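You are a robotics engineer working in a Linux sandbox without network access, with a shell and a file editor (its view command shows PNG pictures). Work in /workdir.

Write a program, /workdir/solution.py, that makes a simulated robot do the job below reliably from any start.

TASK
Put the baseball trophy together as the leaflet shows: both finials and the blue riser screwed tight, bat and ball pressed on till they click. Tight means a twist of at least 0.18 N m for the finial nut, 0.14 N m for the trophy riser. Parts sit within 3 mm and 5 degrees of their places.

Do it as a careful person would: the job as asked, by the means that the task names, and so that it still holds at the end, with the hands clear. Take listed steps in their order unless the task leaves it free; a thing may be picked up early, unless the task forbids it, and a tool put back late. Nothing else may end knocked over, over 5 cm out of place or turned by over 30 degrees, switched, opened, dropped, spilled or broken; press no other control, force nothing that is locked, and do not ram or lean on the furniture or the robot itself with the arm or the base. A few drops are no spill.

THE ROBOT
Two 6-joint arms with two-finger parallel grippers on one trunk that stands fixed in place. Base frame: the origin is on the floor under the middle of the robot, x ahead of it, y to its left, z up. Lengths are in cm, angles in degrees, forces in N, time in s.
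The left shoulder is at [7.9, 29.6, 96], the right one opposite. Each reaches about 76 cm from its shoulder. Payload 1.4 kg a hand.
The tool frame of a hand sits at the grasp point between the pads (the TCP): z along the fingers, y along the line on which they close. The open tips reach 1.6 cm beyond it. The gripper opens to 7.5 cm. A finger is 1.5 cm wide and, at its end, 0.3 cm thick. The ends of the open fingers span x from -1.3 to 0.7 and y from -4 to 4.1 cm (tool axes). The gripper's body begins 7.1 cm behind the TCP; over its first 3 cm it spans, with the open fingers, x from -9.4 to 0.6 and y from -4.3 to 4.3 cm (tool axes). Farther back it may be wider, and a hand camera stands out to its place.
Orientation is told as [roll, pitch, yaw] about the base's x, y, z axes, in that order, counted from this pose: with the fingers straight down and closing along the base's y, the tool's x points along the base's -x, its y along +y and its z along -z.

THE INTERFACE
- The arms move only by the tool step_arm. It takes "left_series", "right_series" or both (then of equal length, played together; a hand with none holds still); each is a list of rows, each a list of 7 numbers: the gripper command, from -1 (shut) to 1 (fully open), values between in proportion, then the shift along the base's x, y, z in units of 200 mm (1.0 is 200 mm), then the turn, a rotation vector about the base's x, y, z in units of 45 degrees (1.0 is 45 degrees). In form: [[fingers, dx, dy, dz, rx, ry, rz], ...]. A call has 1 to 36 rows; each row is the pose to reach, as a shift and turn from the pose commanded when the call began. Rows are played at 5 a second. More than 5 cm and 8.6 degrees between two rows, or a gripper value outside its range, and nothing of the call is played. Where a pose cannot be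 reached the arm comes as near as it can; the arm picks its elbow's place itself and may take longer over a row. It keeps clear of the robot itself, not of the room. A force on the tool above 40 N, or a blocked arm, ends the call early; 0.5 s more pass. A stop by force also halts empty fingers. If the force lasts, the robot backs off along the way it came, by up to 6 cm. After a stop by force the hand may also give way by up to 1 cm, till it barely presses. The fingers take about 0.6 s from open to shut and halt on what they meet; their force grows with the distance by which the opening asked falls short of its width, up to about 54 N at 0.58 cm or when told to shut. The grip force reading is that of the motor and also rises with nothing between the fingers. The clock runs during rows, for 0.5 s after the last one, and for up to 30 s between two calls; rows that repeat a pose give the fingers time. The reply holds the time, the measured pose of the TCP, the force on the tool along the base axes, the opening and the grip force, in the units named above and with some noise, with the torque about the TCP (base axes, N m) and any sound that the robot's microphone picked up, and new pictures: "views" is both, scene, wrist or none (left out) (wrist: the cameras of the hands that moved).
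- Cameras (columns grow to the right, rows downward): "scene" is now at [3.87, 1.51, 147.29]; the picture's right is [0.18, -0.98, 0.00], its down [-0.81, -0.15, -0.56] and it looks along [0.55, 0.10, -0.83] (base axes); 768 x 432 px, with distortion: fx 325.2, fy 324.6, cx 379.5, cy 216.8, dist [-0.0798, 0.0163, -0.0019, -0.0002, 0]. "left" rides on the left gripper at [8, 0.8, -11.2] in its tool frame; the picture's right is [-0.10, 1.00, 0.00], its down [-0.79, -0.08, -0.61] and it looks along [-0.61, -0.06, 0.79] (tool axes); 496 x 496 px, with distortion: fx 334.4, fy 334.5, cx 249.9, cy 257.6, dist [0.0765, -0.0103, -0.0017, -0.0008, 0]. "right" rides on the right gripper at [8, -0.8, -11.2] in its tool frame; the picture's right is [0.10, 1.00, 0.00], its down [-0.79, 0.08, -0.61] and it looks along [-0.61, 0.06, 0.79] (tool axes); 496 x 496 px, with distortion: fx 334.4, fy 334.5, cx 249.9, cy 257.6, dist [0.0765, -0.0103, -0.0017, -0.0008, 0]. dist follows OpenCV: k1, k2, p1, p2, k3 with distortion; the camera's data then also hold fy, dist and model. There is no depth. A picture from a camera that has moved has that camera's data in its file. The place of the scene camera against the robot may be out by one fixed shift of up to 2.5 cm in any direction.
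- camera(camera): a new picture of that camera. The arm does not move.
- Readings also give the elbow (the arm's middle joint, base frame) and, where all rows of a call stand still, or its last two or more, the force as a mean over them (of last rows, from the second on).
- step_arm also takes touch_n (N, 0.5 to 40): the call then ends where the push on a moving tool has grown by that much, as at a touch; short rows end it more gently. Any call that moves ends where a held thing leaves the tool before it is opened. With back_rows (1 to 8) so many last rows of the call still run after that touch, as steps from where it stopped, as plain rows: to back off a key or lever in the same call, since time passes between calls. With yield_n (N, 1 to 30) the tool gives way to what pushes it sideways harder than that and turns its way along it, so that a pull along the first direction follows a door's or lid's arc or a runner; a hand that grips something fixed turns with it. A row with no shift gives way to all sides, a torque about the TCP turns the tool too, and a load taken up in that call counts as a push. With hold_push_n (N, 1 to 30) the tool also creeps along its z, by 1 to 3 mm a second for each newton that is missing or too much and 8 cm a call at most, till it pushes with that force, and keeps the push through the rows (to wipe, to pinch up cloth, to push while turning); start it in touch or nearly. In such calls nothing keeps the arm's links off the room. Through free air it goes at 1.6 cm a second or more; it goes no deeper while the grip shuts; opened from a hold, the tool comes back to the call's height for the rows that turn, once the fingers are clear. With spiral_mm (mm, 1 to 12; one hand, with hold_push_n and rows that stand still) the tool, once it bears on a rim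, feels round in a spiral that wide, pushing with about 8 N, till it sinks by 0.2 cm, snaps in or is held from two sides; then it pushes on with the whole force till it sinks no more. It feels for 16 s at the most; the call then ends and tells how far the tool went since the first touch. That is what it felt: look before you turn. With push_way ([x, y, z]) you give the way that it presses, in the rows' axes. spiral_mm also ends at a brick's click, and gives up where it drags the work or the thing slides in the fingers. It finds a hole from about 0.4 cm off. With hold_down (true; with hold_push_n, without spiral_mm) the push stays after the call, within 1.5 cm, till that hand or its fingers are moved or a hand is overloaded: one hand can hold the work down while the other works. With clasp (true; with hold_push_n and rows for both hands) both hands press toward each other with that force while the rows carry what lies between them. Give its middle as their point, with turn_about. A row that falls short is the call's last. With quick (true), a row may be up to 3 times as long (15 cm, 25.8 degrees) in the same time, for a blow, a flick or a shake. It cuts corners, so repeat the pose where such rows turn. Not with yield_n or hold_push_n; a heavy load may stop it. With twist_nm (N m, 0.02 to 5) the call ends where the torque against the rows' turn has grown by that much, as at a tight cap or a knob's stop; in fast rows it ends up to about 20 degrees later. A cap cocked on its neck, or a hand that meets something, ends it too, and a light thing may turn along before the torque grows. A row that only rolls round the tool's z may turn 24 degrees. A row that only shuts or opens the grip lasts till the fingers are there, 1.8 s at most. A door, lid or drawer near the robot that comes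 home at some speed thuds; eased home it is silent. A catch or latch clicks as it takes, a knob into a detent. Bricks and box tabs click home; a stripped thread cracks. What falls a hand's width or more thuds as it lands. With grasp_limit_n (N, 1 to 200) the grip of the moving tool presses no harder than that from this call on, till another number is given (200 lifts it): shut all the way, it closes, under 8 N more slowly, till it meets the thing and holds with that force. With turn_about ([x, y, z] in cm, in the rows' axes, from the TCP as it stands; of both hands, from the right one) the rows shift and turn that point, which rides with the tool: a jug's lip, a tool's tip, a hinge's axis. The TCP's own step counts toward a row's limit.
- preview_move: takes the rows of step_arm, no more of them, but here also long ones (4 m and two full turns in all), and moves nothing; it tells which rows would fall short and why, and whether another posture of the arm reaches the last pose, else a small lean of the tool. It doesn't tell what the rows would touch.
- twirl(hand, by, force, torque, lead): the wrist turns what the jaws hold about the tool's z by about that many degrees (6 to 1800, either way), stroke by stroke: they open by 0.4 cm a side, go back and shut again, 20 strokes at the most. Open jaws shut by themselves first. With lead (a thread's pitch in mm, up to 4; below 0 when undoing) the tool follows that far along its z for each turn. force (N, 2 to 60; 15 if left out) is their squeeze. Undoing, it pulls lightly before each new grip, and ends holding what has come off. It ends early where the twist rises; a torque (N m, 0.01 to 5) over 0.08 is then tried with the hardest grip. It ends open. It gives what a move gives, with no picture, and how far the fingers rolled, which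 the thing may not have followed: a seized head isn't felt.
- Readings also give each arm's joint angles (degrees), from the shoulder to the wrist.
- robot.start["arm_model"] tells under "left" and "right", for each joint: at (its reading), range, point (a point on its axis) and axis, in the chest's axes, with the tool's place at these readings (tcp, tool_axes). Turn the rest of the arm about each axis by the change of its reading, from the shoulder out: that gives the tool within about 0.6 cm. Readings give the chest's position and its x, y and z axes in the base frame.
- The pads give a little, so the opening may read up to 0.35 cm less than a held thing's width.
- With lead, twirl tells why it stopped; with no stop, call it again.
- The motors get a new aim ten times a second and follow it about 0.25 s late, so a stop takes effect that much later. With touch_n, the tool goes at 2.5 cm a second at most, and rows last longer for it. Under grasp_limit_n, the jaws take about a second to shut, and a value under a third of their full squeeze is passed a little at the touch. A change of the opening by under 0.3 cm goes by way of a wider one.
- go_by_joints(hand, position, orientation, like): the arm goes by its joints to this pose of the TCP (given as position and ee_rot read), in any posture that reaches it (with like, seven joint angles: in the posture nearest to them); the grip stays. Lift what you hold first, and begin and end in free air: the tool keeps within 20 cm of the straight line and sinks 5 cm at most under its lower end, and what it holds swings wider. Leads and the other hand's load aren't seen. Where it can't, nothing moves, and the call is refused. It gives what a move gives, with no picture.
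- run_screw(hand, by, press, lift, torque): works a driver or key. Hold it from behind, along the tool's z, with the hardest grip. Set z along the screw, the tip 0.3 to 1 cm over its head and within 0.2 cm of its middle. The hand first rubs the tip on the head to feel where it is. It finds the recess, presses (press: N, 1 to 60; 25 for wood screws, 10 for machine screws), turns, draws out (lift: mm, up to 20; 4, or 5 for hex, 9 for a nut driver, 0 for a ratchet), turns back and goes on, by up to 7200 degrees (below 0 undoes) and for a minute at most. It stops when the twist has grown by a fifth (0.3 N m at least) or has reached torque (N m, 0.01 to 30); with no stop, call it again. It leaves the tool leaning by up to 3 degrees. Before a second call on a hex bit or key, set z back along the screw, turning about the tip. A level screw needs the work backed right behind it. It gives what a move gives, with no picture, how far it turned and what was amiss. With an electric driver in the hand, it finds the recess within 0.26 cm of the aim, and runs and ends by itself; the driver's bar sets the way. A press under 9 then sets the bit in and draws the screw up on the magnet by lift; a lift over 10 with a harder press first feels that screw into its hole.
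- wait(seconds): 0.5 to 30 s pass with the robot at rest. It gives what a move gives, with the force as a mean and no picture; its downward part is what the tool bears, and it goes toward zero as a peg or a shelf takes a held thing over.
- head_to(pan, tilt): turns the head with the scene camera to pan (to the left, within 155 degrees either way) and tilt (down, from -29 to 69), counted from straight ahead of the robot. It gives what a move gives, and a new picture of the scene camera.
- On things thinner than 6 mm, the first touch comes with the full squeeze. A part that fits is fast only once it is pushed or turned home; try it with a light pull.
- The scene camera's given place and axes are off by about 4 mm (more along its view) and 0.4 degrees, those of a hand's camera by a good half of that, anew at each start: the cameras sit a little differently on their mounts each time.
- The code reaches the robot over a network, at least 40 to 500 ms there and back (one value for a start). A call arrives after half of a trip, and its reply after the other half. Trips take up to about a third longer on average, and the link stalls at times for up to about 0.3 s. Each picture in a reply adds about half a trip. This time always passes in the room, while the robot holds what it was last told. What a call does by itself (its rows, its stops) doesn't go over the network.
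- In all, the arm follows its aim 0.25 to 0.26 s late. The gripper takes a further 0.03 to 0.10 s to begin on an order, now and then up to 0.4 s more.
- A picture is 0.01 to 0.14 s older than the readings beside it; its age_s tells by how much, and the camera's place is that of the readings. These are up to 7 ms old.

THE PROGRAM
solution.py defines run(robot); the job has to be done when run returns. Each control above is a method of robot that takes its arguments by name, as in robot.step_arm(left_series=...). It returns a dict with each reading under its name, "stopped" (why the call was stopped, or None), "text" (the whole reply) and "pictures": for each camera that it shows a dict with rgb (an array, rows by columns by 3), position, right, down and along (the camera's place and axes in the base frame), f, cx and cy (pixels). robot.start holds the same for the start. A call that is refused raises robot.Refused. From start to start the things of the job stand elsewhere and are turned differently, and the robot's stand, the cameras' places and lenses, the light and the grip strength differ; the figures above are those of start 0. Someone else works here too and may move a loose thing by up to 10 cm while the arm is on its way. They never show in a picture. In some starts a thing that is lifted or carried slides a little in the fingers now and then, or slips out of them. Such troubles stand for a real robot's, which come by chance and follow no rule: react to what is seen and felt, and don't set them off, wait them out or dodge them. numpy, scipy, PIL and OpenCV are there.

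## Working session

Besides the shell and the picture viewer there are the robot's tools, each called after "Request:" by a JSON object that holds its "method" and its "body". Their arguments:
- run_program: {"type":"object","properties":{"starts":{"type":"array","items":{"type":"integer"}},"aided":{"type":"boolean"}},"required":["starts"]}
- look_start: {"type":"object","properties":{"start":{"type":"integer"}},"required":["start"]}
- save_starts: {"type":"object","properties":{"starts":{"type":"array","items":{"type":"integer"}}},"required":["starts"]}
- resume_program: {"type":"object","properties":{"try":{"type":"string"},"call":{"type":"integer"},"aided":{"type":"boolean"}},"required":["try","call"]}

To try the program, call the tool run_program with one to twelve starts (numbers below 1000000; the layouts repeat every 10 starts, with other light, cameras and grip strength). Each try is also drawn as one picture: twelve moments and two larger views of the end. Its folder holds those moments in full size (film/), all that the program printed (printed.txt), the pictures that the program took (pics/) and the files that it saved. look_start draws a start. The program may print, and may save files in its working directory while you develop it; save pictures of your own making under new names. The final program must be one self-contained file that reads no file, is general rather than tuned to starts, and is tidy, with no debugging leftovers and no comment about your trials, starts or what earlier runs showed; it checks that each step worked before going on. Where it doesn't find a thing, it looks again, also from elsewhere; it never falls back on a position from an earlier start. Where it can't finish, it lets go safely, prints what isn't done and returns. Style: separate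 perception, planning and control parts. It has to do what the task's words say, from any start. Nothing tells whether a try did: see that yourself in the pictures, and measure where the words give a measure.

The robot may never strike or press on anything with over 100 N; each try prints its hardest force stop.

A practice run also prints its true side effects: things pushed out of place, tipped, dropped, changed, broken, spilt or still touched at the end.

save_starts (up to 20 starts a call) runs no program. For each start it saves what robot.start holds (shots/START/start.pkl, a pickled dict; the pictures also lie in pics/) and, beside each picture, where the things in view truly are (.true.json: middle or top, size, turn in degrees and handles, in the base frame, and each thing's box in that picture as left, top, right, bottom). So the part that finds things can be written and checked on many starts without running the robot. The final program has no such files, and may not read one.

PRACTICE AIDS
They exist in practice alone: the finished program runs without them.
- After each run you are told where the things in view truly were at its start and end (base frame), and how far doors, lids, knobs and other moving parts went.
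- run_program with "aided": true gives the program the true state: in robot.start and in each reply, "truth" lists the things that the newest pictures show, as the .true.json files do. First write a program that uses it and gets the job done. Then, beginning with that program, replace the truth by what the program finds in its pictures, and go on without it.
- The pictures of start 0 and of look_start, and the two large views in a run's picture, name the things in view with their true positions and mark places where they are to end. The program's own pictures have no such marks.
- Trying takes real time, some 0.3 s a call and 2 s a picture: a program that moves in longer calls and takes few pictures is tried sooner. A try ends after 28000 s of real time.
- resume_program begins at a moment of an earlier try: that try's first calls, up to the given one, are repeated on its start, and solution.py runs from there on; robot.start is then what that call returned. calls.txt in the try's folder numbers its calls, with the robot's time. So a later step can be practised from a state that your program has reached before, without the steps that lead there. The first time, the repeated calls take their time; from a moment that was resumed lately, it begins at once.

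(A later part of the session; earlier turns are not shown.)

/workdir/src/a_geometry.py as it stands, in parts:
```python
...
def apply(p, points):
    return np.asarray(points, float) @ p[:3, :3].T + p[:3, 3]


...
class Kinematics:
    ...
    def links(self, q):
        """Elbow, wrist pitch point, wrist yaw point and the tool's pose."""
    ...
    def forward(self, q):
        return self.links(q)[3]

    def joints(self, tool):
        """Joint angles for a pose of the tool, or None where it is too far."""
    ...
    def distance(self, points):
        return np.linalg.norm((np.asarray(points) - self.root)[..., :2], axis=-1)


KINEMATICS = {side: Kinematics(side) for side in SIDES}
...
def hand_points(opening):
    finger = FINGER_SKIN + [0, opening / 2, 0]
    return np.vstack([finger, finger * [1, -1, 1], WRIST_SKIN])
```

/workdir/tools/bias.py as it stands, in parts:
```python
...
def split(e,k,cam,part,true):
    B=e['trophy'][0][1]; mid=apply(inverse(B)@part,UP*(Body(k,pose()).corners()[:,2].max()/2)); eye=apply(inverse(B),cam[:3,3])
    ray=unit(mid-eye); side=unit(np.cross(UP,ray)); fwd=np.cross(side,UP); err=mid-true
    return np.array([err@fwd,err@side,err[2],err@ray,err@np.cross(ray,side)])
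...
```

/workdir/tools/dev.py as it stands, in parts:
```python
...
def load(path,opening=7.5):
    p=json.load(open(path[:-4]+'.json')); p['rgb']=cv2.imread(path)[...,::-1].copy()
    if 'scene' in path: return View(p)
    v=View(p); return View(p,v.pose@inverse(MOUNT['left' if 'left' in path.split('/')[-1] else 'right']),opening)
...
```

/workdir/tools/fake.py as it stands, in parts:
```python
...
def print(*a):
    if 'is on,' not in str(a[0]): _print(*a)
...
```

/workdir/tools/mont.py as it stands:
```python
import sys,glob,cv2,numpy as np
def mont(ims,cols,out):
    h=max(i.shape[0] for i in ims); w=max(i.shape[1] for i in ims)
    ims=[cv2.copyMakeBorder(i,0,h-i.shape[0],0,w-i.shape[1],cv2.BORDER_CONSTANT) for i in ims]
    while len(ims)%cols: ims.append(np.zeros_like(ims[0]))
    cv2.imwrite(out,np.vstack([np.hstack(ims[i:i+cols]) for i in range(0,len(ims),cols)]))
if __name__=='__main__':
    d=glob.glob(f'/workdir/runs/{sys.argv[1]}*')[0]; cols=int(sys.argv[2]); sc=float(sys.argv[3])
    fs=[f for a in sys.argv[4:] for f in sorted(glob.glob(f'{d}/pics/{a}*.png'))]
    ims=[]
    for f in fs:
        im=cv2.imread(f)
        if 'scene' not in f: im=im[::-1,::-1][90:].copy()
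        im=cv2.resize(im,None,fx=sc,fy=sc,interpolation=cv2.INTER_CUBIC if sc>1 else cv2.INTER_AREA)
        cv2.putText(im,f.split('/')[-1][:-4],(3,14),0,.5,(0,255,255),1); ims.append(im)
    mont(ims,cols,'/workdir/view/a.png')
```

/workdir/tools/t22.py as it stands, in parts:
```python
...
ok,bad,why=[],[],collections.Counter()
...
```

View /workdir/view/a.png

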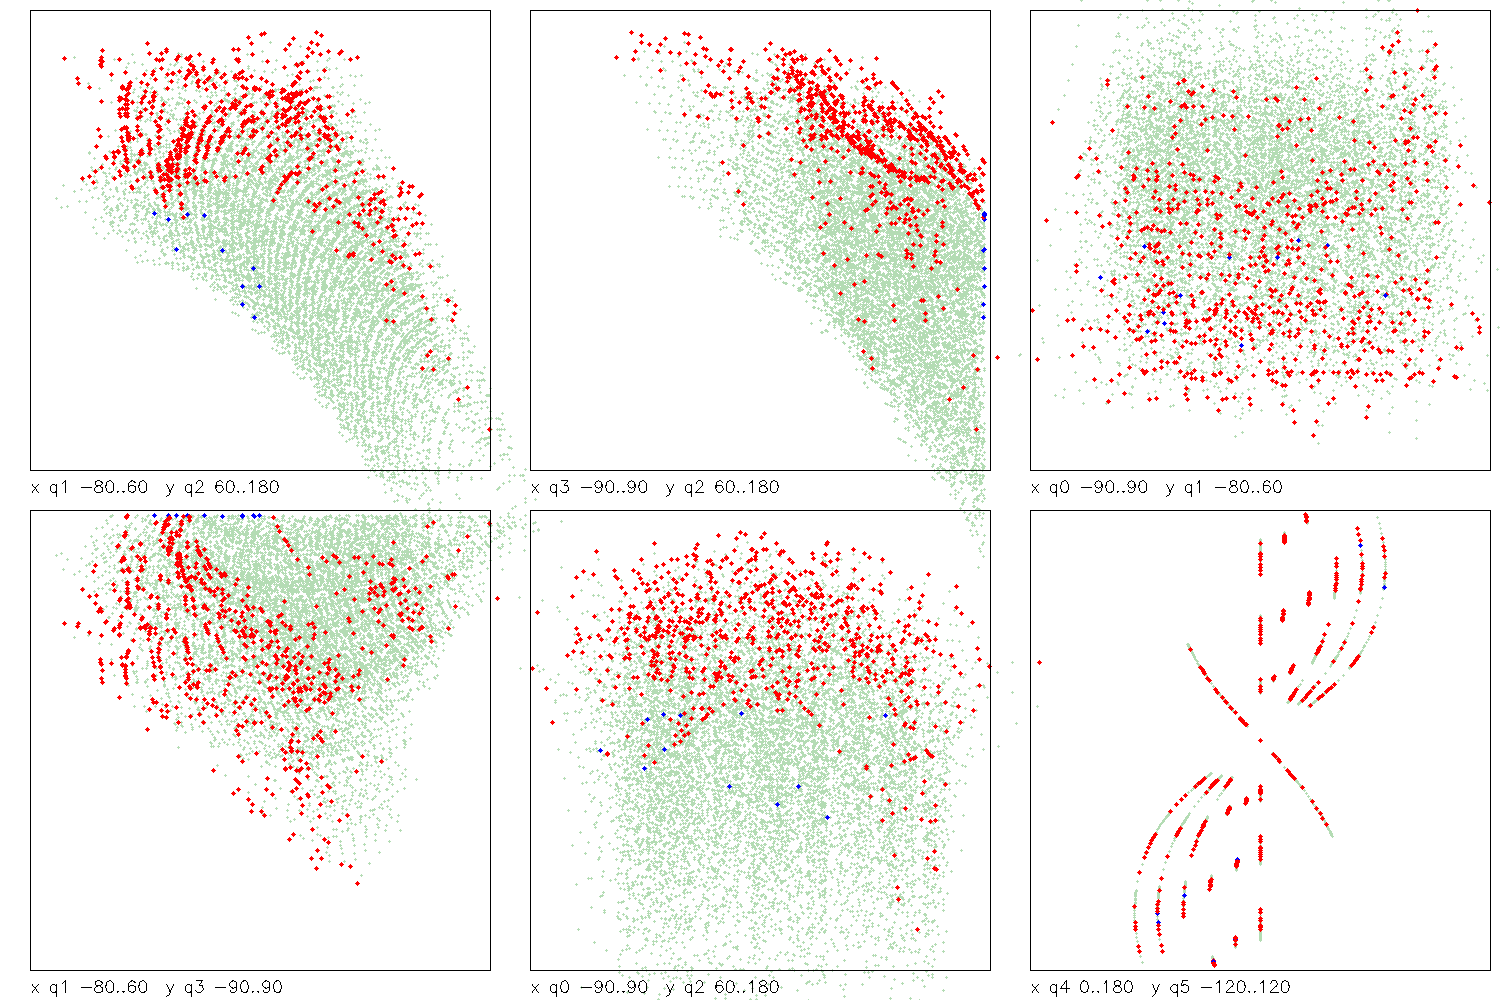

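```bash
cd /workdir && cat > tools/t23.py <<'E'
import runpy
g=runpy.run_path('/workdir/tools/t22.py',run_name='x'); globals().update(g)
HP=hand_points(7.5)
def feats(s,p):
    K=KINEMATICS[s]; q=K.joints(p); e,a,b,_=K.links(q); P=apply(p,HP)
    d=P-K.root; r=np.hypot(d[:,0],d[:,1])
    return [P[:,0].min(), r.min(), np.linalg.norm(d,axis=1).min(), K.distance(a), K.distance(b), np.linalg.norm(a-K.root), np.linalg.norm(b-K.root), q[1], q[2], e[0], P[r.argmin(),2], P[P[:,0].argmin(),2],abs(P[P[:,0].argmin(),1])]
N='minx minr mind r_pitch r_yaw d_pitch d_yaw q1 q2 elbow_x z@minr z@minx y@minx'.split()
B=np.array([feats(s,p) for s,p,w in bad if 'body' in w]); O=np.array([feats(s,p) for s,p in ok[::4]])
np.savez('/tmp/f.npz',B=B,O=O)
for k,n in enumerate(N): print(n,np.percentile(B[:,k],[0,5,25,50,75,95,99,100]))
im=np.full((1000,1500,3),255,np.uint8)
def plot(k,i,j):
    ox,oy=(k%3)*500,(k//3)*500; lo=B[:,[i,j]].min(0)-2; hi=B[:,[i,j]].max(0)+2
    def px(A):
        A=A[((A[:,[i,j]]>lo)&(A[:,[i,j]]<hi)).all(1)]; return ((A[:,[i,j]]-lo)/(hi-lo)*[460,-460]+[ox+30,oy+470]).astype(int)
    for p in px(O): cv2.circle(im,tuple(map(int,p)),1,(150,210,150),-1)
    for p in px(B): cv2.circle(im,tuple(map(int,p)),2,(0,0,255),-1)
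    cv2.putText(im,f'x {N[i]} {lo[0]:.0f}..{hi[0]:.0f}  y {N[j]} {lo[1]:.0f}..{hi[1]:.0f}',(ox+30,oy+492),0,.55,(0,0,0),1); cv2.rectangle(im,(ox+30,oy+10),(ox+490,oy+470),(0,0,0),1)
plot(0,1,10); plot(1,0,11); plot(2,1,7); plot(3,0,1); plot(4,3,7); plot(5,0,12)
cv2.imwrite('/workdir/view/a.png',im)
E
python3 tools/t23.py
```

```text
minx [-6.31  1.04  5.78  8.89 12.99 15.64 16.56 17.52]
minr [ 0.02  1.76  4.01  5.98 10.27 18.29 27.17 36.08]
mind [ 2.54  4.43  5.65  7.16 11.89 18.71 27.88 37.64]
r_pitch [ 0.25  6.09 10.75 14.12 19.01 31.94 39.89 47.39]
r_yaw [ 5.34  9.   12.55 15.84 20.25 30.21 38.47 43.45]
d_pitch [10.86 13.4  18.21 21.77 25.03 33.13 39.99 47.43]
d_yaw [ 9.03 13.23 16.33 18.83 21.19 30.28 38.52 43.59]
q1 [-69.63 -51.91 -37.15 -20.98   2.09  32.58  45.57  59.73]
q2 [ 70.46 119.49 138.03 147.13 155.83 166.99 171.14 174.1 ]
elbow_x [-15.4  -11.31  -5.31   1.14   8.36  18.87  22.08  23.26]
z@minr [ 78.03  83.53  89.95  96.63 102.32 113.94 118.   123.64]
z@minx [ 77.69  84.39  90.76  96.95 102.59 114.33 118.43 120.22]
y@minx [ 0.2   7.93 22.31 30.01 37.44 45.36 51.24 62.04]
```

View /workdir/view/a.png

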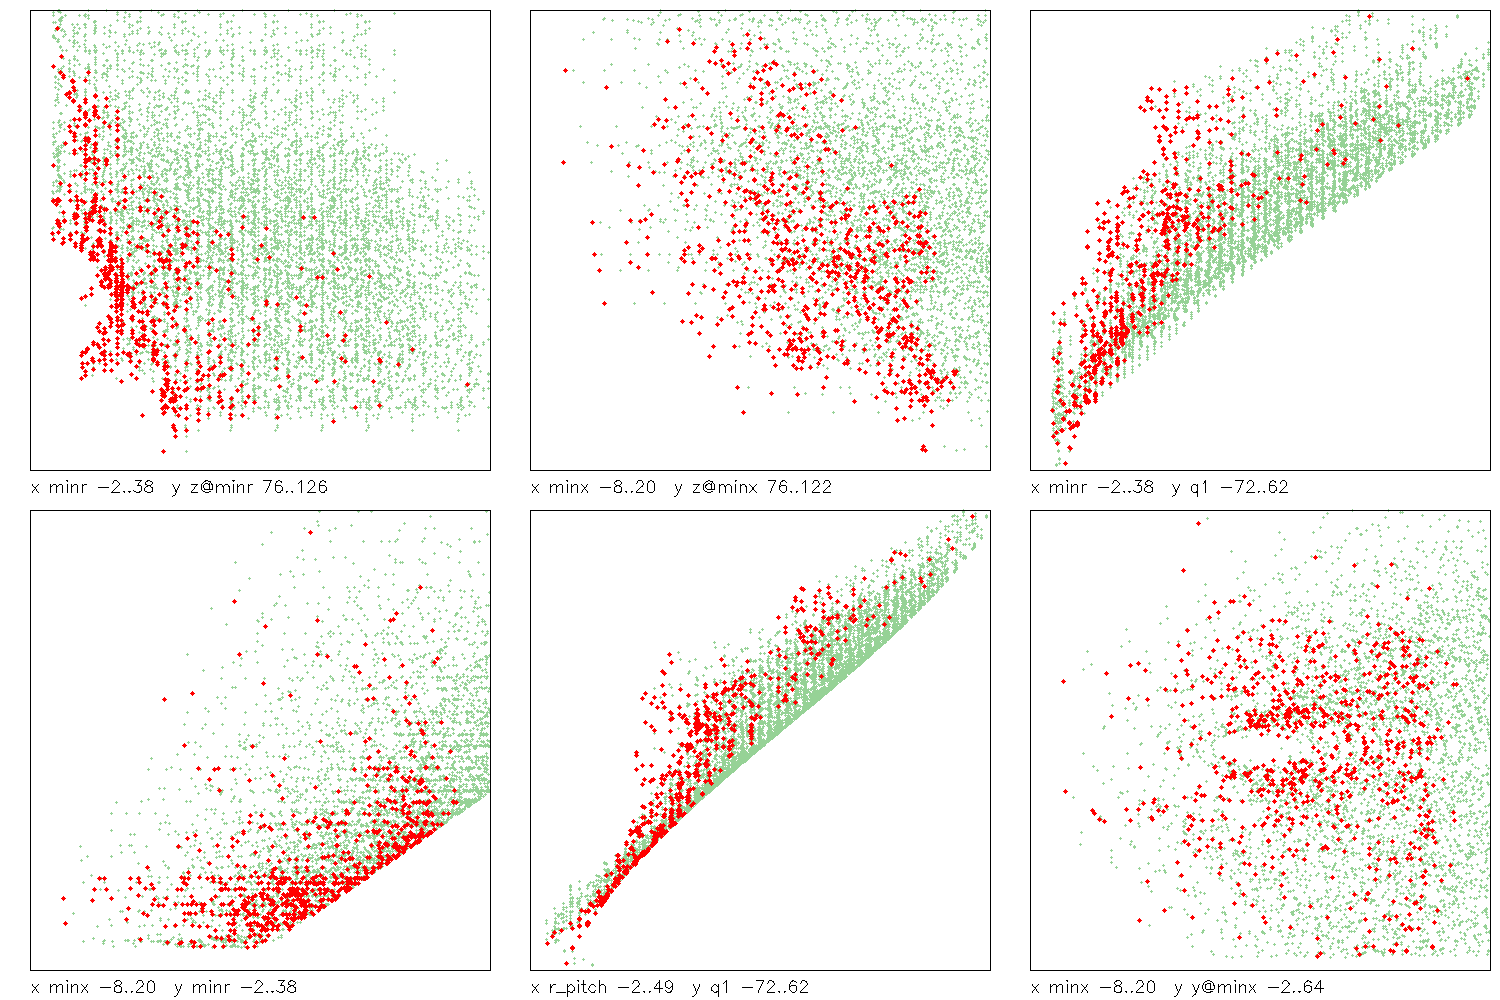

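```bash
cd /workdir && cat > tools/t24.py <<'E'
import runpy
g=runpy.run_path('/workdir/tools/t22.py',run_name='x'); globals().update(g)
from scipy.optimize import minimize
PTS=np.array([[-4.4,0,-24],[-4.4,0,-16.6],[-4.4,0,-7],[8.7,0,-12],[0,0,0]])
def pts(s,p):
    K=KINEMATICS[s]; e,a,b,_=K.links(K.joints(p)); P=np.vstack([apply(p,PTS),a,e,K.root]); P[:,1]*=K.sign; return P
B=np.array([pts(s,p) for s,p,w in bad if 'body' in w]); O=np.array([pts(s,p) for s,p in ok[::5]])
used=[]
for f in sorted(glob.glob('/workdir/runs/02[458]*/log.pkl')):
    for n,c,k,r in pickle.load(open(f,'rb'))['calls']:
        if c=='step_arm':
            side='left' if 'left_series' in k else 'right'
            used.append((f[14:25],n,side,KINEMATICS[side].forward(np.delete(r[side+'_joint angles'],2))))
U=np.array([pts(s,p) for _,_,s,p in used if KINEMATICS[s].joints(p) is not None]); used=[u for u in used if KINEMATICS[u[2]].joints(u[3]) is not None]
np.savez('/tmp/g.npz',B=B,O=O,U=U); pickle.dump(used,open('/tmp/used.pkl','wb'))
E
python3 tools/t24.py; cat > tools/t25.py <<'E'
import numpy as np,pickle
np.set_printoptions(precision=2,suppress=True,linewidth=200)
d=np.load('/tmp/g.npz'); B,O,U=d['B'],d['O'],d['U']; used=pickle.load(open('/tmp/used.pkl','rb'))
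def f(P,w,idx):
    c=np.array([w[0],w[1],w[2]]); dist=np.linalg.norm(np.maximum(P[:,idx]-c,0),axis=-1)
    return (dist-w[3:3+len(idx)]).min(1)
rng=np.random.default_rng(0)
for idx in ([1,2],[1,2,4],[0,1,2,4],[0,1,2,3,4],[0,1,2,3,4,5]):
    w=np.r_[8,33,98,np.ones(len(idx))*12.]
    def cost(w):
        t=np.percentile(f(B,w,idx),98.5); return np.mean(1/(1+np.exp((f(O,w,idx)-t)*2)))
    best=cost(w)
    for it in range(1500):
        v=w+rng.normal(size=len(w))*rng.choice([.3,1,3])*(rng.random(len(w))<.5); c=cost(v)
        if c<best: best,w=c,v
    t=np.percentile(f(B,w,idx),98.5); w[3:]+=t
    print(idx,w,'lost',round(best,3),'boundary',np.percentile(f(B,w,idx),[5,25,50,75,95,99,100]),'used below',(f(U,w,idx)<0).sum(),(f(U,w,idx)<1).sum(),len(U))
for k in np.argsort(f(U,w,idx))[:40:2]: print(used[k][:3],used[k][3][:3,3],f(U,w,idx)[k].round(1))
E
python3 tools/t25.py
```

```text
[1, 2] [ 4.77 33.3  92.19 23.52 22.49] lost 0.267 boundary [-10.57  -7.74  -5.82  -3.43  -0.56   0.35   1.1 ] used below 68 112 10570
[1, 2, 4] [ 5.56 36.74 96.24 21.41 12.85 14.  ] lost 0.253 boundary [-10.39  -7.02  -5.02  -3.06  -0.54   0.36   1.6 ] used below 69 83 10570
[0, 1, 2, 4] [ 3.5  35.37 95.66 14.   23.19 13.61 16.51] lost 0.248 boundary [-10.25  -6.85  -4.73  -2.91  -0.54   0.28   1.53] used below 57 79 10570
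[0, 1, 2, 3, 4] [-0.22 37.86 85.85 23.45 23.43 24.22 19.33 20.19] lost 0.172 boundary [-9.65 -5.54 -2.96 -1.48 -0.38  0.23  0.99] used below 73 109 10570
[0, 1, 2, 3, 4, 5] [-4.75 36.8  84.23 13.1  18.16 28.98 23.38 24.72 20.63] lost 0.164 boundary [-9.15 -5.36 -2.64 -1.32 -0.27  0.21  0.85] used below 46 91 10570
('025_start55', 8, 'right') [26.49 -8.02 87.45] -5.6
('024_start45', 8, 'right') [27.21 -7.73 87.09] -5.0
('028_start65', 8, 'right') [27.32 -7.87 87.25] -4.8
('024_start45', 40, 'right') [ 25.76 -19.23  86.83] -4.7
('025_start55', 57, 'right') [ 26.31 -19.03  87.  ] -4.1
('024_start43', 77, 'right') [ 28.89 -22.09  87.21] -2.9
('025_start53', 77, 'right') [ 28.92 -21.75  87.32] -2.7
('024_start42', 97, 'right') [ 29.71 -31.5   86.97] -2.5
('024_start42', 98, 'right') [ 29.82 -31.54  87.03] -2.4
('028_start61', 8, 'right') [28.38 -9.78 89.8 ] -2.2
('024_start41', 27, 'right') [ 30.28 -27.99  89.06] -2.1
('024_start41', 28, 'right') [ 30.38 -27.99  89.14] -2.0
('025_start51', 41, 'right') [ 30.48 -28.18  89.  ] -1.9
('024_start41', 9, 'right') [28.64 -9.38 89.91] -1.8
('025_start51', 8, 'right') [29.12 -9.34 89.56] -1.5
('024_start41', 4, 'right') [ 29.56 -17.77  86.95] -1.4
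('028_start65', 62, 'right') [ 27.84 -23.78  93.21] -1.1
('028_start65', 58, 'right') [ 27.88 -23.77  93.24] -1.1
('028_start65', 60, 'right') [ 27.88 -23.77  93.27] -1.1
('025_start55', 12, 'right') [ 28.37 -22.6   79.95] -0.4
```

```bash
cd /workdir && grep -n -B10 -A8 "out of reach" runs/028_start64/trace.txt | cut -c1-220; python3 - <<'E'
exec(open('/workdir/tools/dev.py').read())
L=pickle.load(open('/workdir/runs/028_start64/log.pkl','rb'))
for n,c,k,r in L['calls']:
    if 176<=n<=186:
        print(n,c,len(k.get('right_series',[])),r['right_position'],r['right_ee_rot'],r['right_joint angles'],r['right_force'])
E
ls runs/027_start64/pics | wc -l; ls runs/027_start64/film; awk '{d=$2-p; p=$2; if(d>9) print $0, d}' runs/027_start64/calls.txt
```

```text
161- 160  361.9   taken width 5.22 grip [-3.64  0.6   7.13] axis [-0.76  0.01 -0.65]
162- 164  370.3   slid to [61.22  7.42 73.72]
163- 166  378.2   stock table 73.78 base [ 34.61 -13.63] 46 e[ 0.79 -0.07] [0.81, 0.81, 0.98, 0.98] sla[62.  7.]e[ 0.66 -0.3 ] bal[ 41. -25.]e[ 0.69 -0.07] ris[ 41. -33.]e[ 0.18 -0.18] fin[37.  6.]e[ 0.46 -0.06] fin[32. 
164- 166  378.2 TAKE right slab [61.54  6.8 ] lean 49 ease 3.4 spread 3.4
165- 169  390.2    locate slab [61.53  6.87 74.18] e[ 0.67 -0.37] [0.86, 0.7, 0.86, 0.57, 0.63, 0.62]
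166- 171  394.2    locate slab [61.49  6.95 74.16] e[ 0.71 -0.45] [0.9]
167- 174  402.2    settled [ 0.25  0.22  0.39  0.57 -0.89 -0.31]
168- 175  404.0   taken width 0.47 grip [ 2.1  -0.    2.46] axis [-0.77  0.   -0.64]
169- 178  407.6    grip [ 2.07 -0.01  2.61] axis [-0.75  0.01 -0.66] moved [-0.04 -0.01  0.15] 1.3 [0.98]
170- 178  407.6 PUT DOWN
171: 179  410.2    !  right hand out of reach, approached as far as the arm can: row 8 (row 8: the arm is stretched; short by 1.1 cm and 0.0 degrees) F [0.2, -1.3, -2.6] M [-0.01, -0.12, 0.03]
172: 182  422.0    !  right hand out of reach, approached as far as the arm can: row 11 (row 11: the arm would meet the robot's body; short by 1.4 cm and 0.0 degrees) F [0.3, 0.1, -0.3] M [0.0, 0.12, -0.01]
173- 185  426.4    grip [ 2.04 -0.06  2.65] axis [-0.75  0.   -0.66] moved [-0.02 -0.05  0.03] 0.2 [0.97]
174- 189  432.8   put [ 32.   -46.    73.78]
175- 191  438.9   stock table 73.78 base [ 34.61 -13.63] 46 e[ 0.79 -0.07] [0.82, 0.82, 0.96, 0.96] sla[ 33. -46.]e[ 0.39 -0.3 ] bal[ 41. -25.]e[ 0.69 -0.08] ris[ 41. -33.]e[ 0.17 -0.18] fin[37.  6.]e[ 0.47 -0.06] fin[32
176- 191  438.9 TAKE right slab [ 32.71 -46.2 ] lean 16 ease 4.6 spread 3.4
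177- 193  447.3    locate slab [ 32.13 -46.32  73.63] e[ 0.97 -0.18] [0.96]
178- 195  450.6    locate slab [ 32.09 -46.33  73.66] e[ 1.01 -0.17] [0.97]
179- 196  453.1    settled [ 0.03  0.06  0.25  0.03 -0.1   0.06]
180- 197  454.7   taken width 0.49 grip [ 0.61 -0.    3.28] axis [-0.28 -0.   -0.96]
176 step_arm 5 [60.61, 6.78, 78.36] [-3.9, -49.0, 33.7] [35.1, 69.3, 0.0, 52.8, 9.0, 94.9, 0.9] [3.8, 1.5, -4.4]
177 step_arm 3 [60.53, 6.81, 78.5] [-3.6, -48.9, 33.7] [35.1, 69.1, 0.0, 52.7, 9.3, 94.7, 0.9] [2.0, -0.2, -6.1]
178 step_arm 1 [60.51, 6.81, 78.5] [-3.6, -48.9, 33.8] [35.2, 69.1, 0.0, 52.7, 9.4, 94.7, 0.9] [2.1, 0.8, -5.3]
179 step_arm 36 [60.02, 6.51, 94.26] [-3.4, -47.8, 33.8] [35.1, 66.2, 0.0, 21.5, 44.5, 94.3, 0.9] [0.2, -1.3, -2.6]
180 step_arm 3 [59.92, 6.46, 94.14] [-3.4, -47.5, 33.8] [35.1, 66.2, 0.0, 21.5, 44.8, 94.3, 0.9] [-1.0, -1.7, -2.3]
181 step_arm 36 [34.6, -36.07, 96.38] [-1.8, -49.7, 4.8] [-18.8, -28.6, 0.0, 140.8, 20.1, 74.0, -15.6] [3.5, -1.1, -0.5]
182 step_arm 13 [29.89, -44.29, 85.52] [-0.9, -48.1, -14.7] [-38.1, -17.2, 0.0, 160.8, -9.5, 73.7, -16.0] [0.3, 0.1, -0.3]
183 step_arm 3 [30.09, -44.42, 85.66] [-1.3, -48.7, -14.4] [-38.1, -17.2, 0.0, 160.8, -10.2, 73.7, -16.0] [-0.2, 0.1, 0.1]
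184 step_arm 9 [31.78, -46.67, 80.41] [-3.2, -49.2, -13.8] [-39.0, 6.0, 0.0, 161.5, -34.8, 74.3, -16.8] [0.8, 0.7, 0.2]
185 step_arm 1 [31.85, -46.73, 80.53] [-3.5, -49.5, -13.7] [-39.0, 6.0, 0.0, 161.5, -35.2, 74.3, -16.8] [1.6, 1.3, 0.7]
186 step_arm 10 [31.95, -46.57, 77.19] [-3.9, -49.9, -13.4] [-38.5, 19.3, 0.0, 163.1, -50.6, 74.8, -16.4] [-0.8, -1.7, 2.5]
246
00_0s.png
01_50s.png
02_94s.png
03_149s.png
04_207s.png
05_316s.png
06_434s.png
07_615s.png
08_688s.png
09_855s.png
10_967s.png
11_1122s.png
4 21.1 s step_arm 9.1
38 111.9 s step_arm 9.4
109 264.5 s step_arm 9.1
138 326.5 s step_arm 10.1
151 362.0 s step_arm 9.2
201 468.3 s step_arm 9.1
321 738.3 s step_arm 9.2
422 966.0 s step_arm 9.6
```

View /workdir/runs/027_start64/film.png

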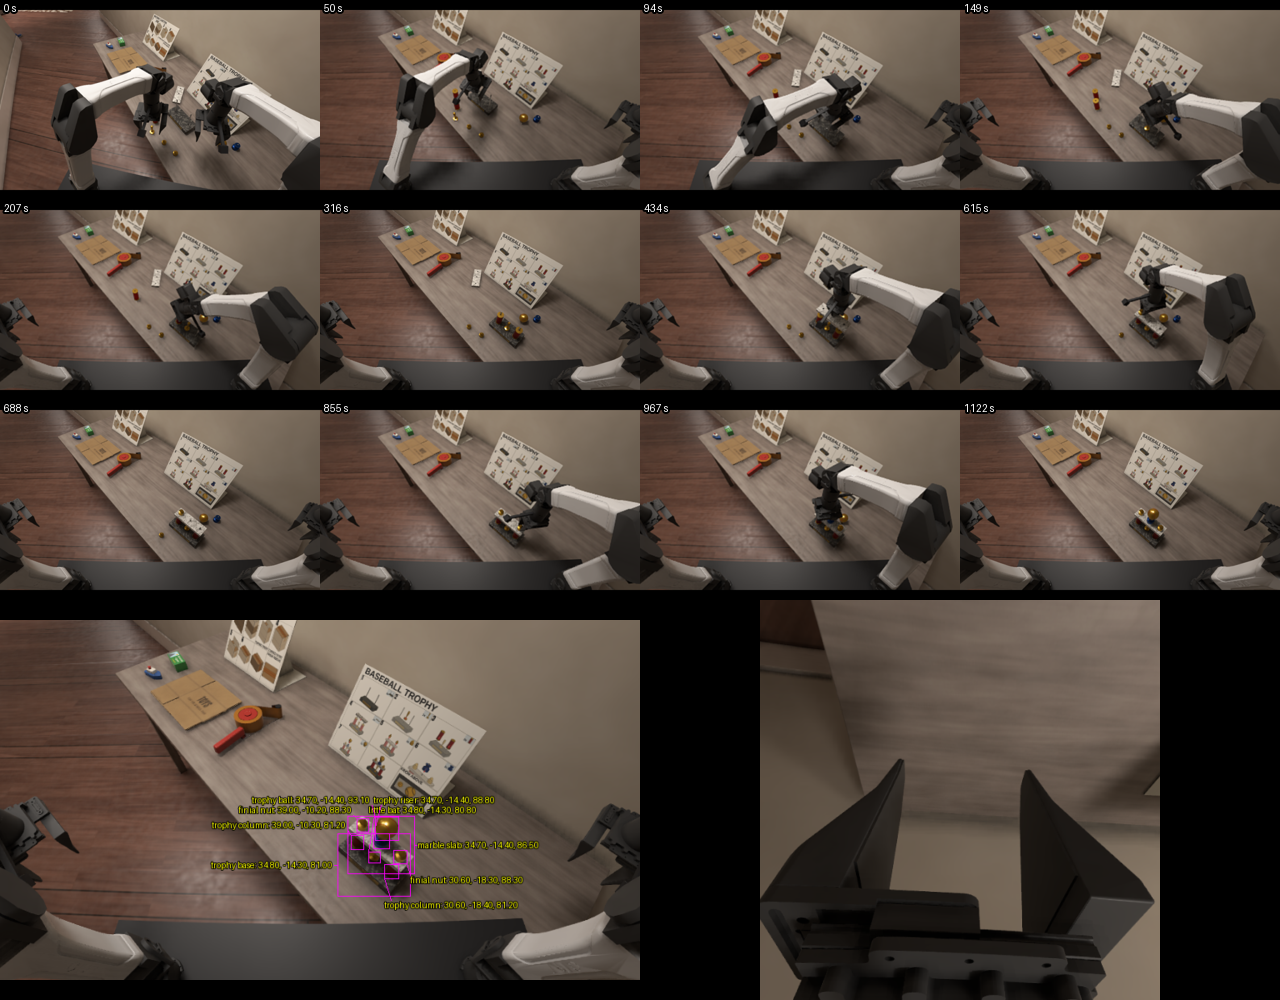

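```bash
cd /workdir && grep -H "! stopped" runs/02[2-8]*/trace.txt | grep -v "torque grew\|left the tool" | cut -c1-260; python3 - <<'E'
exec(open('/workdir/tools/dev.py').read())
rows=[]
for f in sorted(glob.glob('/workdir/runs/02[4-8]*/log.pkl')):
    for n,c,k,r in pickle.load(open(f,'rb'))['calls']:
        if c=='step_arm':
            side='left' if 'left_series' in k else 'right'
            rows.append((np.linalg.norm(r[side+'_force']),f[14:25],n,side,np.array(r[side+'_force']),np.delete(r[side+'_joint angles'],2),np.array(r[side+'_position'])))
rows.sort(key=lambda x:-x[0])
for r in rows[:25]: print(round(r[0]),*r[1:])
E
python3 - <<'E'
import json,glob
for f in sorted(glob.glob('/workdir/runs/027_start64/pics/*.json')):
    p=json.load(open(f)); print(f.split('/')[-1][:-5],[round(x) for x in p['position']],end=' | ') if 'scene' not in f else print(f.split('/')[-1][:-5])
E
```

```text
runs/023_start32/trace.txt: 181  490.7    ! stopped in row 3 (right hand): it sank and bears again, or is held from two sides; the commanded pose is now the measured one heard: snap F [-1.8, 0.8, 3.2] M [0.12, -0.03, -0.07]
runs/023_start34/trace.txt: 273  697.8    ! stopped in row 1 (right hand): the force on the tool passed its limit at 40 N (the readings are from after the stop); the commanded pose is now the measured one  F [-0.2, -1.6, 2.9] M [0.1, 0.0, 0.04]
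runs/023_start36/trace.txt: 106  252.4    ! stopped in row 1 (left hand): the force on the tool passed its limit at 40 N (the readings are from after the stop); the commanded pose is now the measured one  F [0.4, -0.5, 2.7] M [-0.06, -0.11, -0.03]
runs/023_start37/trace.txt: 106  300.1    ! stopped in row 5 (left hand): the force on the tool passed its limit at 40 N (the readings are from after the stop); the commanded pose is now the measured one heard: snap F [0.2, -0.6, 2.9] M [0.09, 0.08, -0.03]
runs/023_start37/trace.txt: 219  615.6    ! stopped in row 1 (left hand): the force on the tool passed its limit at 40 N (the readings are from after the stop); the commanded pose is now the measured one  F [-0.7, 0.1, 2.1] M [-0.07, -0.1, -0.02]
runs/024_start44/trace.txt: 666 1617.9    ! stopped in row 1 (right hand): the force on the tool passed its limit at 40 N (the readings are from after the stop); the commanded pose is now the measured one  F [0.4, 1.6, -4.4] M [-0.07, -0.07, 0.03]
runs/024_start48/trace.txt: 615 1329.3    ! stopped in row 24 (left hand): the force on the tool passed its limit at 40 N (the readings are from after the stop); the commanded pose is now the measured one  F [-1.8, -0.6, -1.6] M [-0.05, 0.0, -0.01]
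runs/025_start54/trace.txt: 172  428.3    ! stopped in row 3 (right hand): the arm was blocked; the commanded pose is now the measured one  F [0.1, -0.7, -2.8] M [0.03, -0.05, -0.01]
runs/028_start64/trace.txt:  28   83.6    ! stopped in row 3 (left hand): the arm was blocked; the commanded pose is now the measured one  F [-1.4, 1.8, 0.1] M [0.03, 0.0, 0.04]
38 024_start44 665 right [ -0.8 -13.8  35.1] [  9.1  26.9 116.4  19.9  80.5 -43.9] [ 42.93 -24.39  79.29]
32 024_start44 664 right [ -1.4 -13.7  28.7] [  8.3  26.6 116.8  20.9  79.6 -44.1] [ 42.36 -24.68  79.25]
25 024_start44 663 right [ -2.8 -10.7  22.8] [  8.1  25.9 116.5  21.4  79.6 -44.1] [ 42.57 -24.84  79.74]
16 024_start44 28 left [ 8.1 10.3  9.4] [ 61.8  49.1  77.6  26.1 100.5  12.4] [ 32.56 -15.13  80.23]
16 024_start44 29 left [13.5  4.4  6.9] [ 61.9  49.1  77.6  25.9 100.2  12.4] [ 32.41 -15.27  80.24]
14 024_start44 661 right [ 0.4 -7.5 12. ] [  8.3  24.  115.6  26.1  81.8 -45.8] [ 41.94 -25.52  81.07]
14 028_start64 134 right [ 0.3  0.6 13.9] [ 27.7  -4.5 117.   50.8  94.2   3.5] [ 30.83 -18.02  94.22]
14 028_start64 135 right [ 0.1 -0.5 13.8] [ 27.7  -4.5 117.   50.8  94.3   3.5] [ 30.83 -18.02  94.22]
14 024_start46 57 left [-1.2  0.8 13.6] [-11.7  41.2  98.1  25.8  92.4   6.7] [46.95 38.66 76.83]
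13 024_start44 26 left [ 6.8 11.2  2.1] [ 60.4  49.   78.1  25.6 103.1  12.1] [ 34.26 -13.96  80.2 ]
13 025_start50 145 left [12.4  0.7 -4.6] [-4.6 72.9 37.  39.1 88.6 -0.7] [66.78 34.47 78.19]
13 024_start47 69 left [  6.9 -10.9  -2.5] [ 13.   23.4 131.3 -13.4  87.3   2.5] [44.7  20.05 79.14]
13 024_start44 183 left [ 9.3 -7.4 -5. ] [40.2 61.2 59.6 20.1 86.5 -9.1] [52.4  -9.63 79.88]
13 024_start44 182 left [ 8.6 -7.5 -6. ] [40.2 61.2 59.6 20.2 86.4 -9.2] [52.38 -9.65 79.87]
13 024_start46 23 left [-1.6  0.3 12.6] [  5.8  35.8 108.   21.8  95.1  15.8] [44.46 26.36 76.82]
13 025_start58 132 left [10.6  1.6 -6.8] [-8.7 67.  57.1  6.9 83.5 -3.3] [70.67 38.24 78.54]
12 025_start58 133 left [10.3  2.5 -6.6] [-8.7 67.  57.1  6.9 83.5 -3.3] [70.66 38.23 78.55]
12 025_start54 325 right [ 1.1 -1.  12.3] [ 28.9  -1.  122.9  48.1 106.1  51.3] [ 30.33 -18.1   90.08]
12 024_start43 72 right [ 7.4  9.5 -2.8] [ 19.5  25.2 119.5  21.4  98.7  44.1] [ 38.86 -17.82  79.  ]
12 025_start50 146 left [11.4  1.3 -4.3] [-4.5 72.9 37.  38.8 88.5 -0.7] [66.86 34.45 78.19]
12 025_start58 482 left [ 7.3 -9.7  1.5] [51.7 55.3 45.4 34.6 90.4  2.2] [ 44.81 -19.23  92.19]
12 025_start59 27 left [-11.6  -1.5  -3.4] [-7.5 63.2 49.9 43.  90.6  3.2] [61.74 37.24 80.12]
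12 024_start45 35 right [ 4.8 10.8 -2.7] [ 28.4  25.8 118.3  30.7 102.2  74.8] [ 35.41 -13.36  78.86]
12 028_start61 106 right [ 6.9  9.9 -1. ] [51.2 65.2 38.2 39.9 88.6  2.6] [44.42 18.67 85.32]
12 024_start47 301 right [-9.2 -7.  -3.6] [ 42.1  54.3  35.4  67.8  70.6 -39. ] [44.07  8.33 94.1 ]
000_left [23, 12, 108] | 000_right [23, -12, 108] | 000_scene
005_scene
008_right [33, -15, 90] | 010_right [45, -24, 90] | 013_right [31, 0, 92] | 017_scene
020_left [38, 9, 98] | 022_left [30, -2, 90] | 025_left [49, 15, 99] | 027_left [44, 7, 90] | 030_left [46, 7, 87] | 047_left [27, -3, 101] | 050_scene
054_right [34, 3, 90] | 058_right [34, 5, 88] | 063_right [34, 5, 89] | 066_right [25, -22, 94] | 068_right [25, -22, 92] | 070_right [25, -22, 91] | 073_right [25, -22, 90] | 079_right [25, -22, 93] | 081_scene
085_right [40, 3, 89] | 087_right [41, 5, 87] | 092_right [40, 5, 89] | 095_right [27, -17, 102] | 097_right [27, -17, 102] | 099_right [27, -17, 101] | 101_right [27, -17, 100] | 104_right [27, -17, 99] | 106_right [27, -17, 92] | 108_right [28, -17, 89] | 113_right [28, -17, 93] | 115_scene
117_left [46, 18, 92] | 120_left [47, 19, 90] | 125_left [46, 18, 90] | 127_left [36, 6, 91] | 134_scene
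137_right [34, -5, 93] | 140_right [35, -5, 90] | 144_right [34, -4, 91] | 146_right [19, -20, 105] | 149_right [19, -20, 104] | 151_right [19, -20, 103] | 153_right [19, -20, 103] | 155_right [19, -20, 102] | 157_right [19, -20, 95] | 160_right [19, -20, 92] | 164_right [19, -20, 96] | 166_scene
169_left [52, 6, 81] | 171_left [54, 7, 79] | 180_scene
183_right [48, -2, 80] | 185_right [50, -1, 80] | 193_right [49, -1, 80] | 199_right [17, -37, 86] | 206_scene
208_right [18, -47, 89] | 210_right [18, -47, 87] | 216_right [19, -47, 88] | 219_right [26, -7, 101] | 221_right [26, -6, 100] | 223_right [26, -6, 100] | 225_right [26, -7, 98] | 227_right [26, -7, 96] | 231_right [26, -7, 99] | 234_scene
237_right [29, -3, 88] | 239_right [30, -2, 86] | 243_right [30, -2, 87] | 246_right [28, -5, 100] | 248_right [28, -6, 100] | 250_right [28, -5, 99] | 252_right [28, -5, 97] | 256_right [28, -5, 101] | 258_right [41, -17, 106] | 261_right [41, -18, 102] | 280_right [36, -2, 99] | 299_right [36, -1, 99] | 308_right [35, -2, 99] | 338_right [34, -16, 105] | 341_scene
343_right [24, -10, 89] | 345_right [25, -9, 86] | 349_right [25, -9, 87] | 351_right [20, -14, 101] | 353_right [20, -14, 99] | 355_right [20, -14, 99] | 357_right [20, -14, 97] | 362_right [20, -14, 101] | 364_right [33, -26, 106] | 366_right [32, -26, 102] | 385_right [28, -10, 99] | 403_right [28, -10, 99] | 413_right [23, -13, 99] | 445_right [25, -24, 105] | 447_scene
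449_right [28, -32, 88] | 451_right [29, -33, 84] | 455_right [29, -33, 85] | 457_right [22, -10, 99] | 459_right [23, -10, 97] | 461_right [22, -10, 97] | 463_right [23, -10, 96] | 467_right [23, -10, 101] | 469_right [37, -22, 106] | 472_right [37, -22, 102] | 491_right [32, -6, 100] | 496_right [30, -7, 99] | 520_right [30, -21, 105] | 523_scene
525_right [29, -31, 89] | 527_right [30, -30, 86] | 531_right [30, -30, 87] | 533_right [23, -10, 105] | 535_right [23, -10, 103] | 537_right [23, -10, 102] | 539_right [23, -10, 101] | 544_right [23, -10, 106] | 
```

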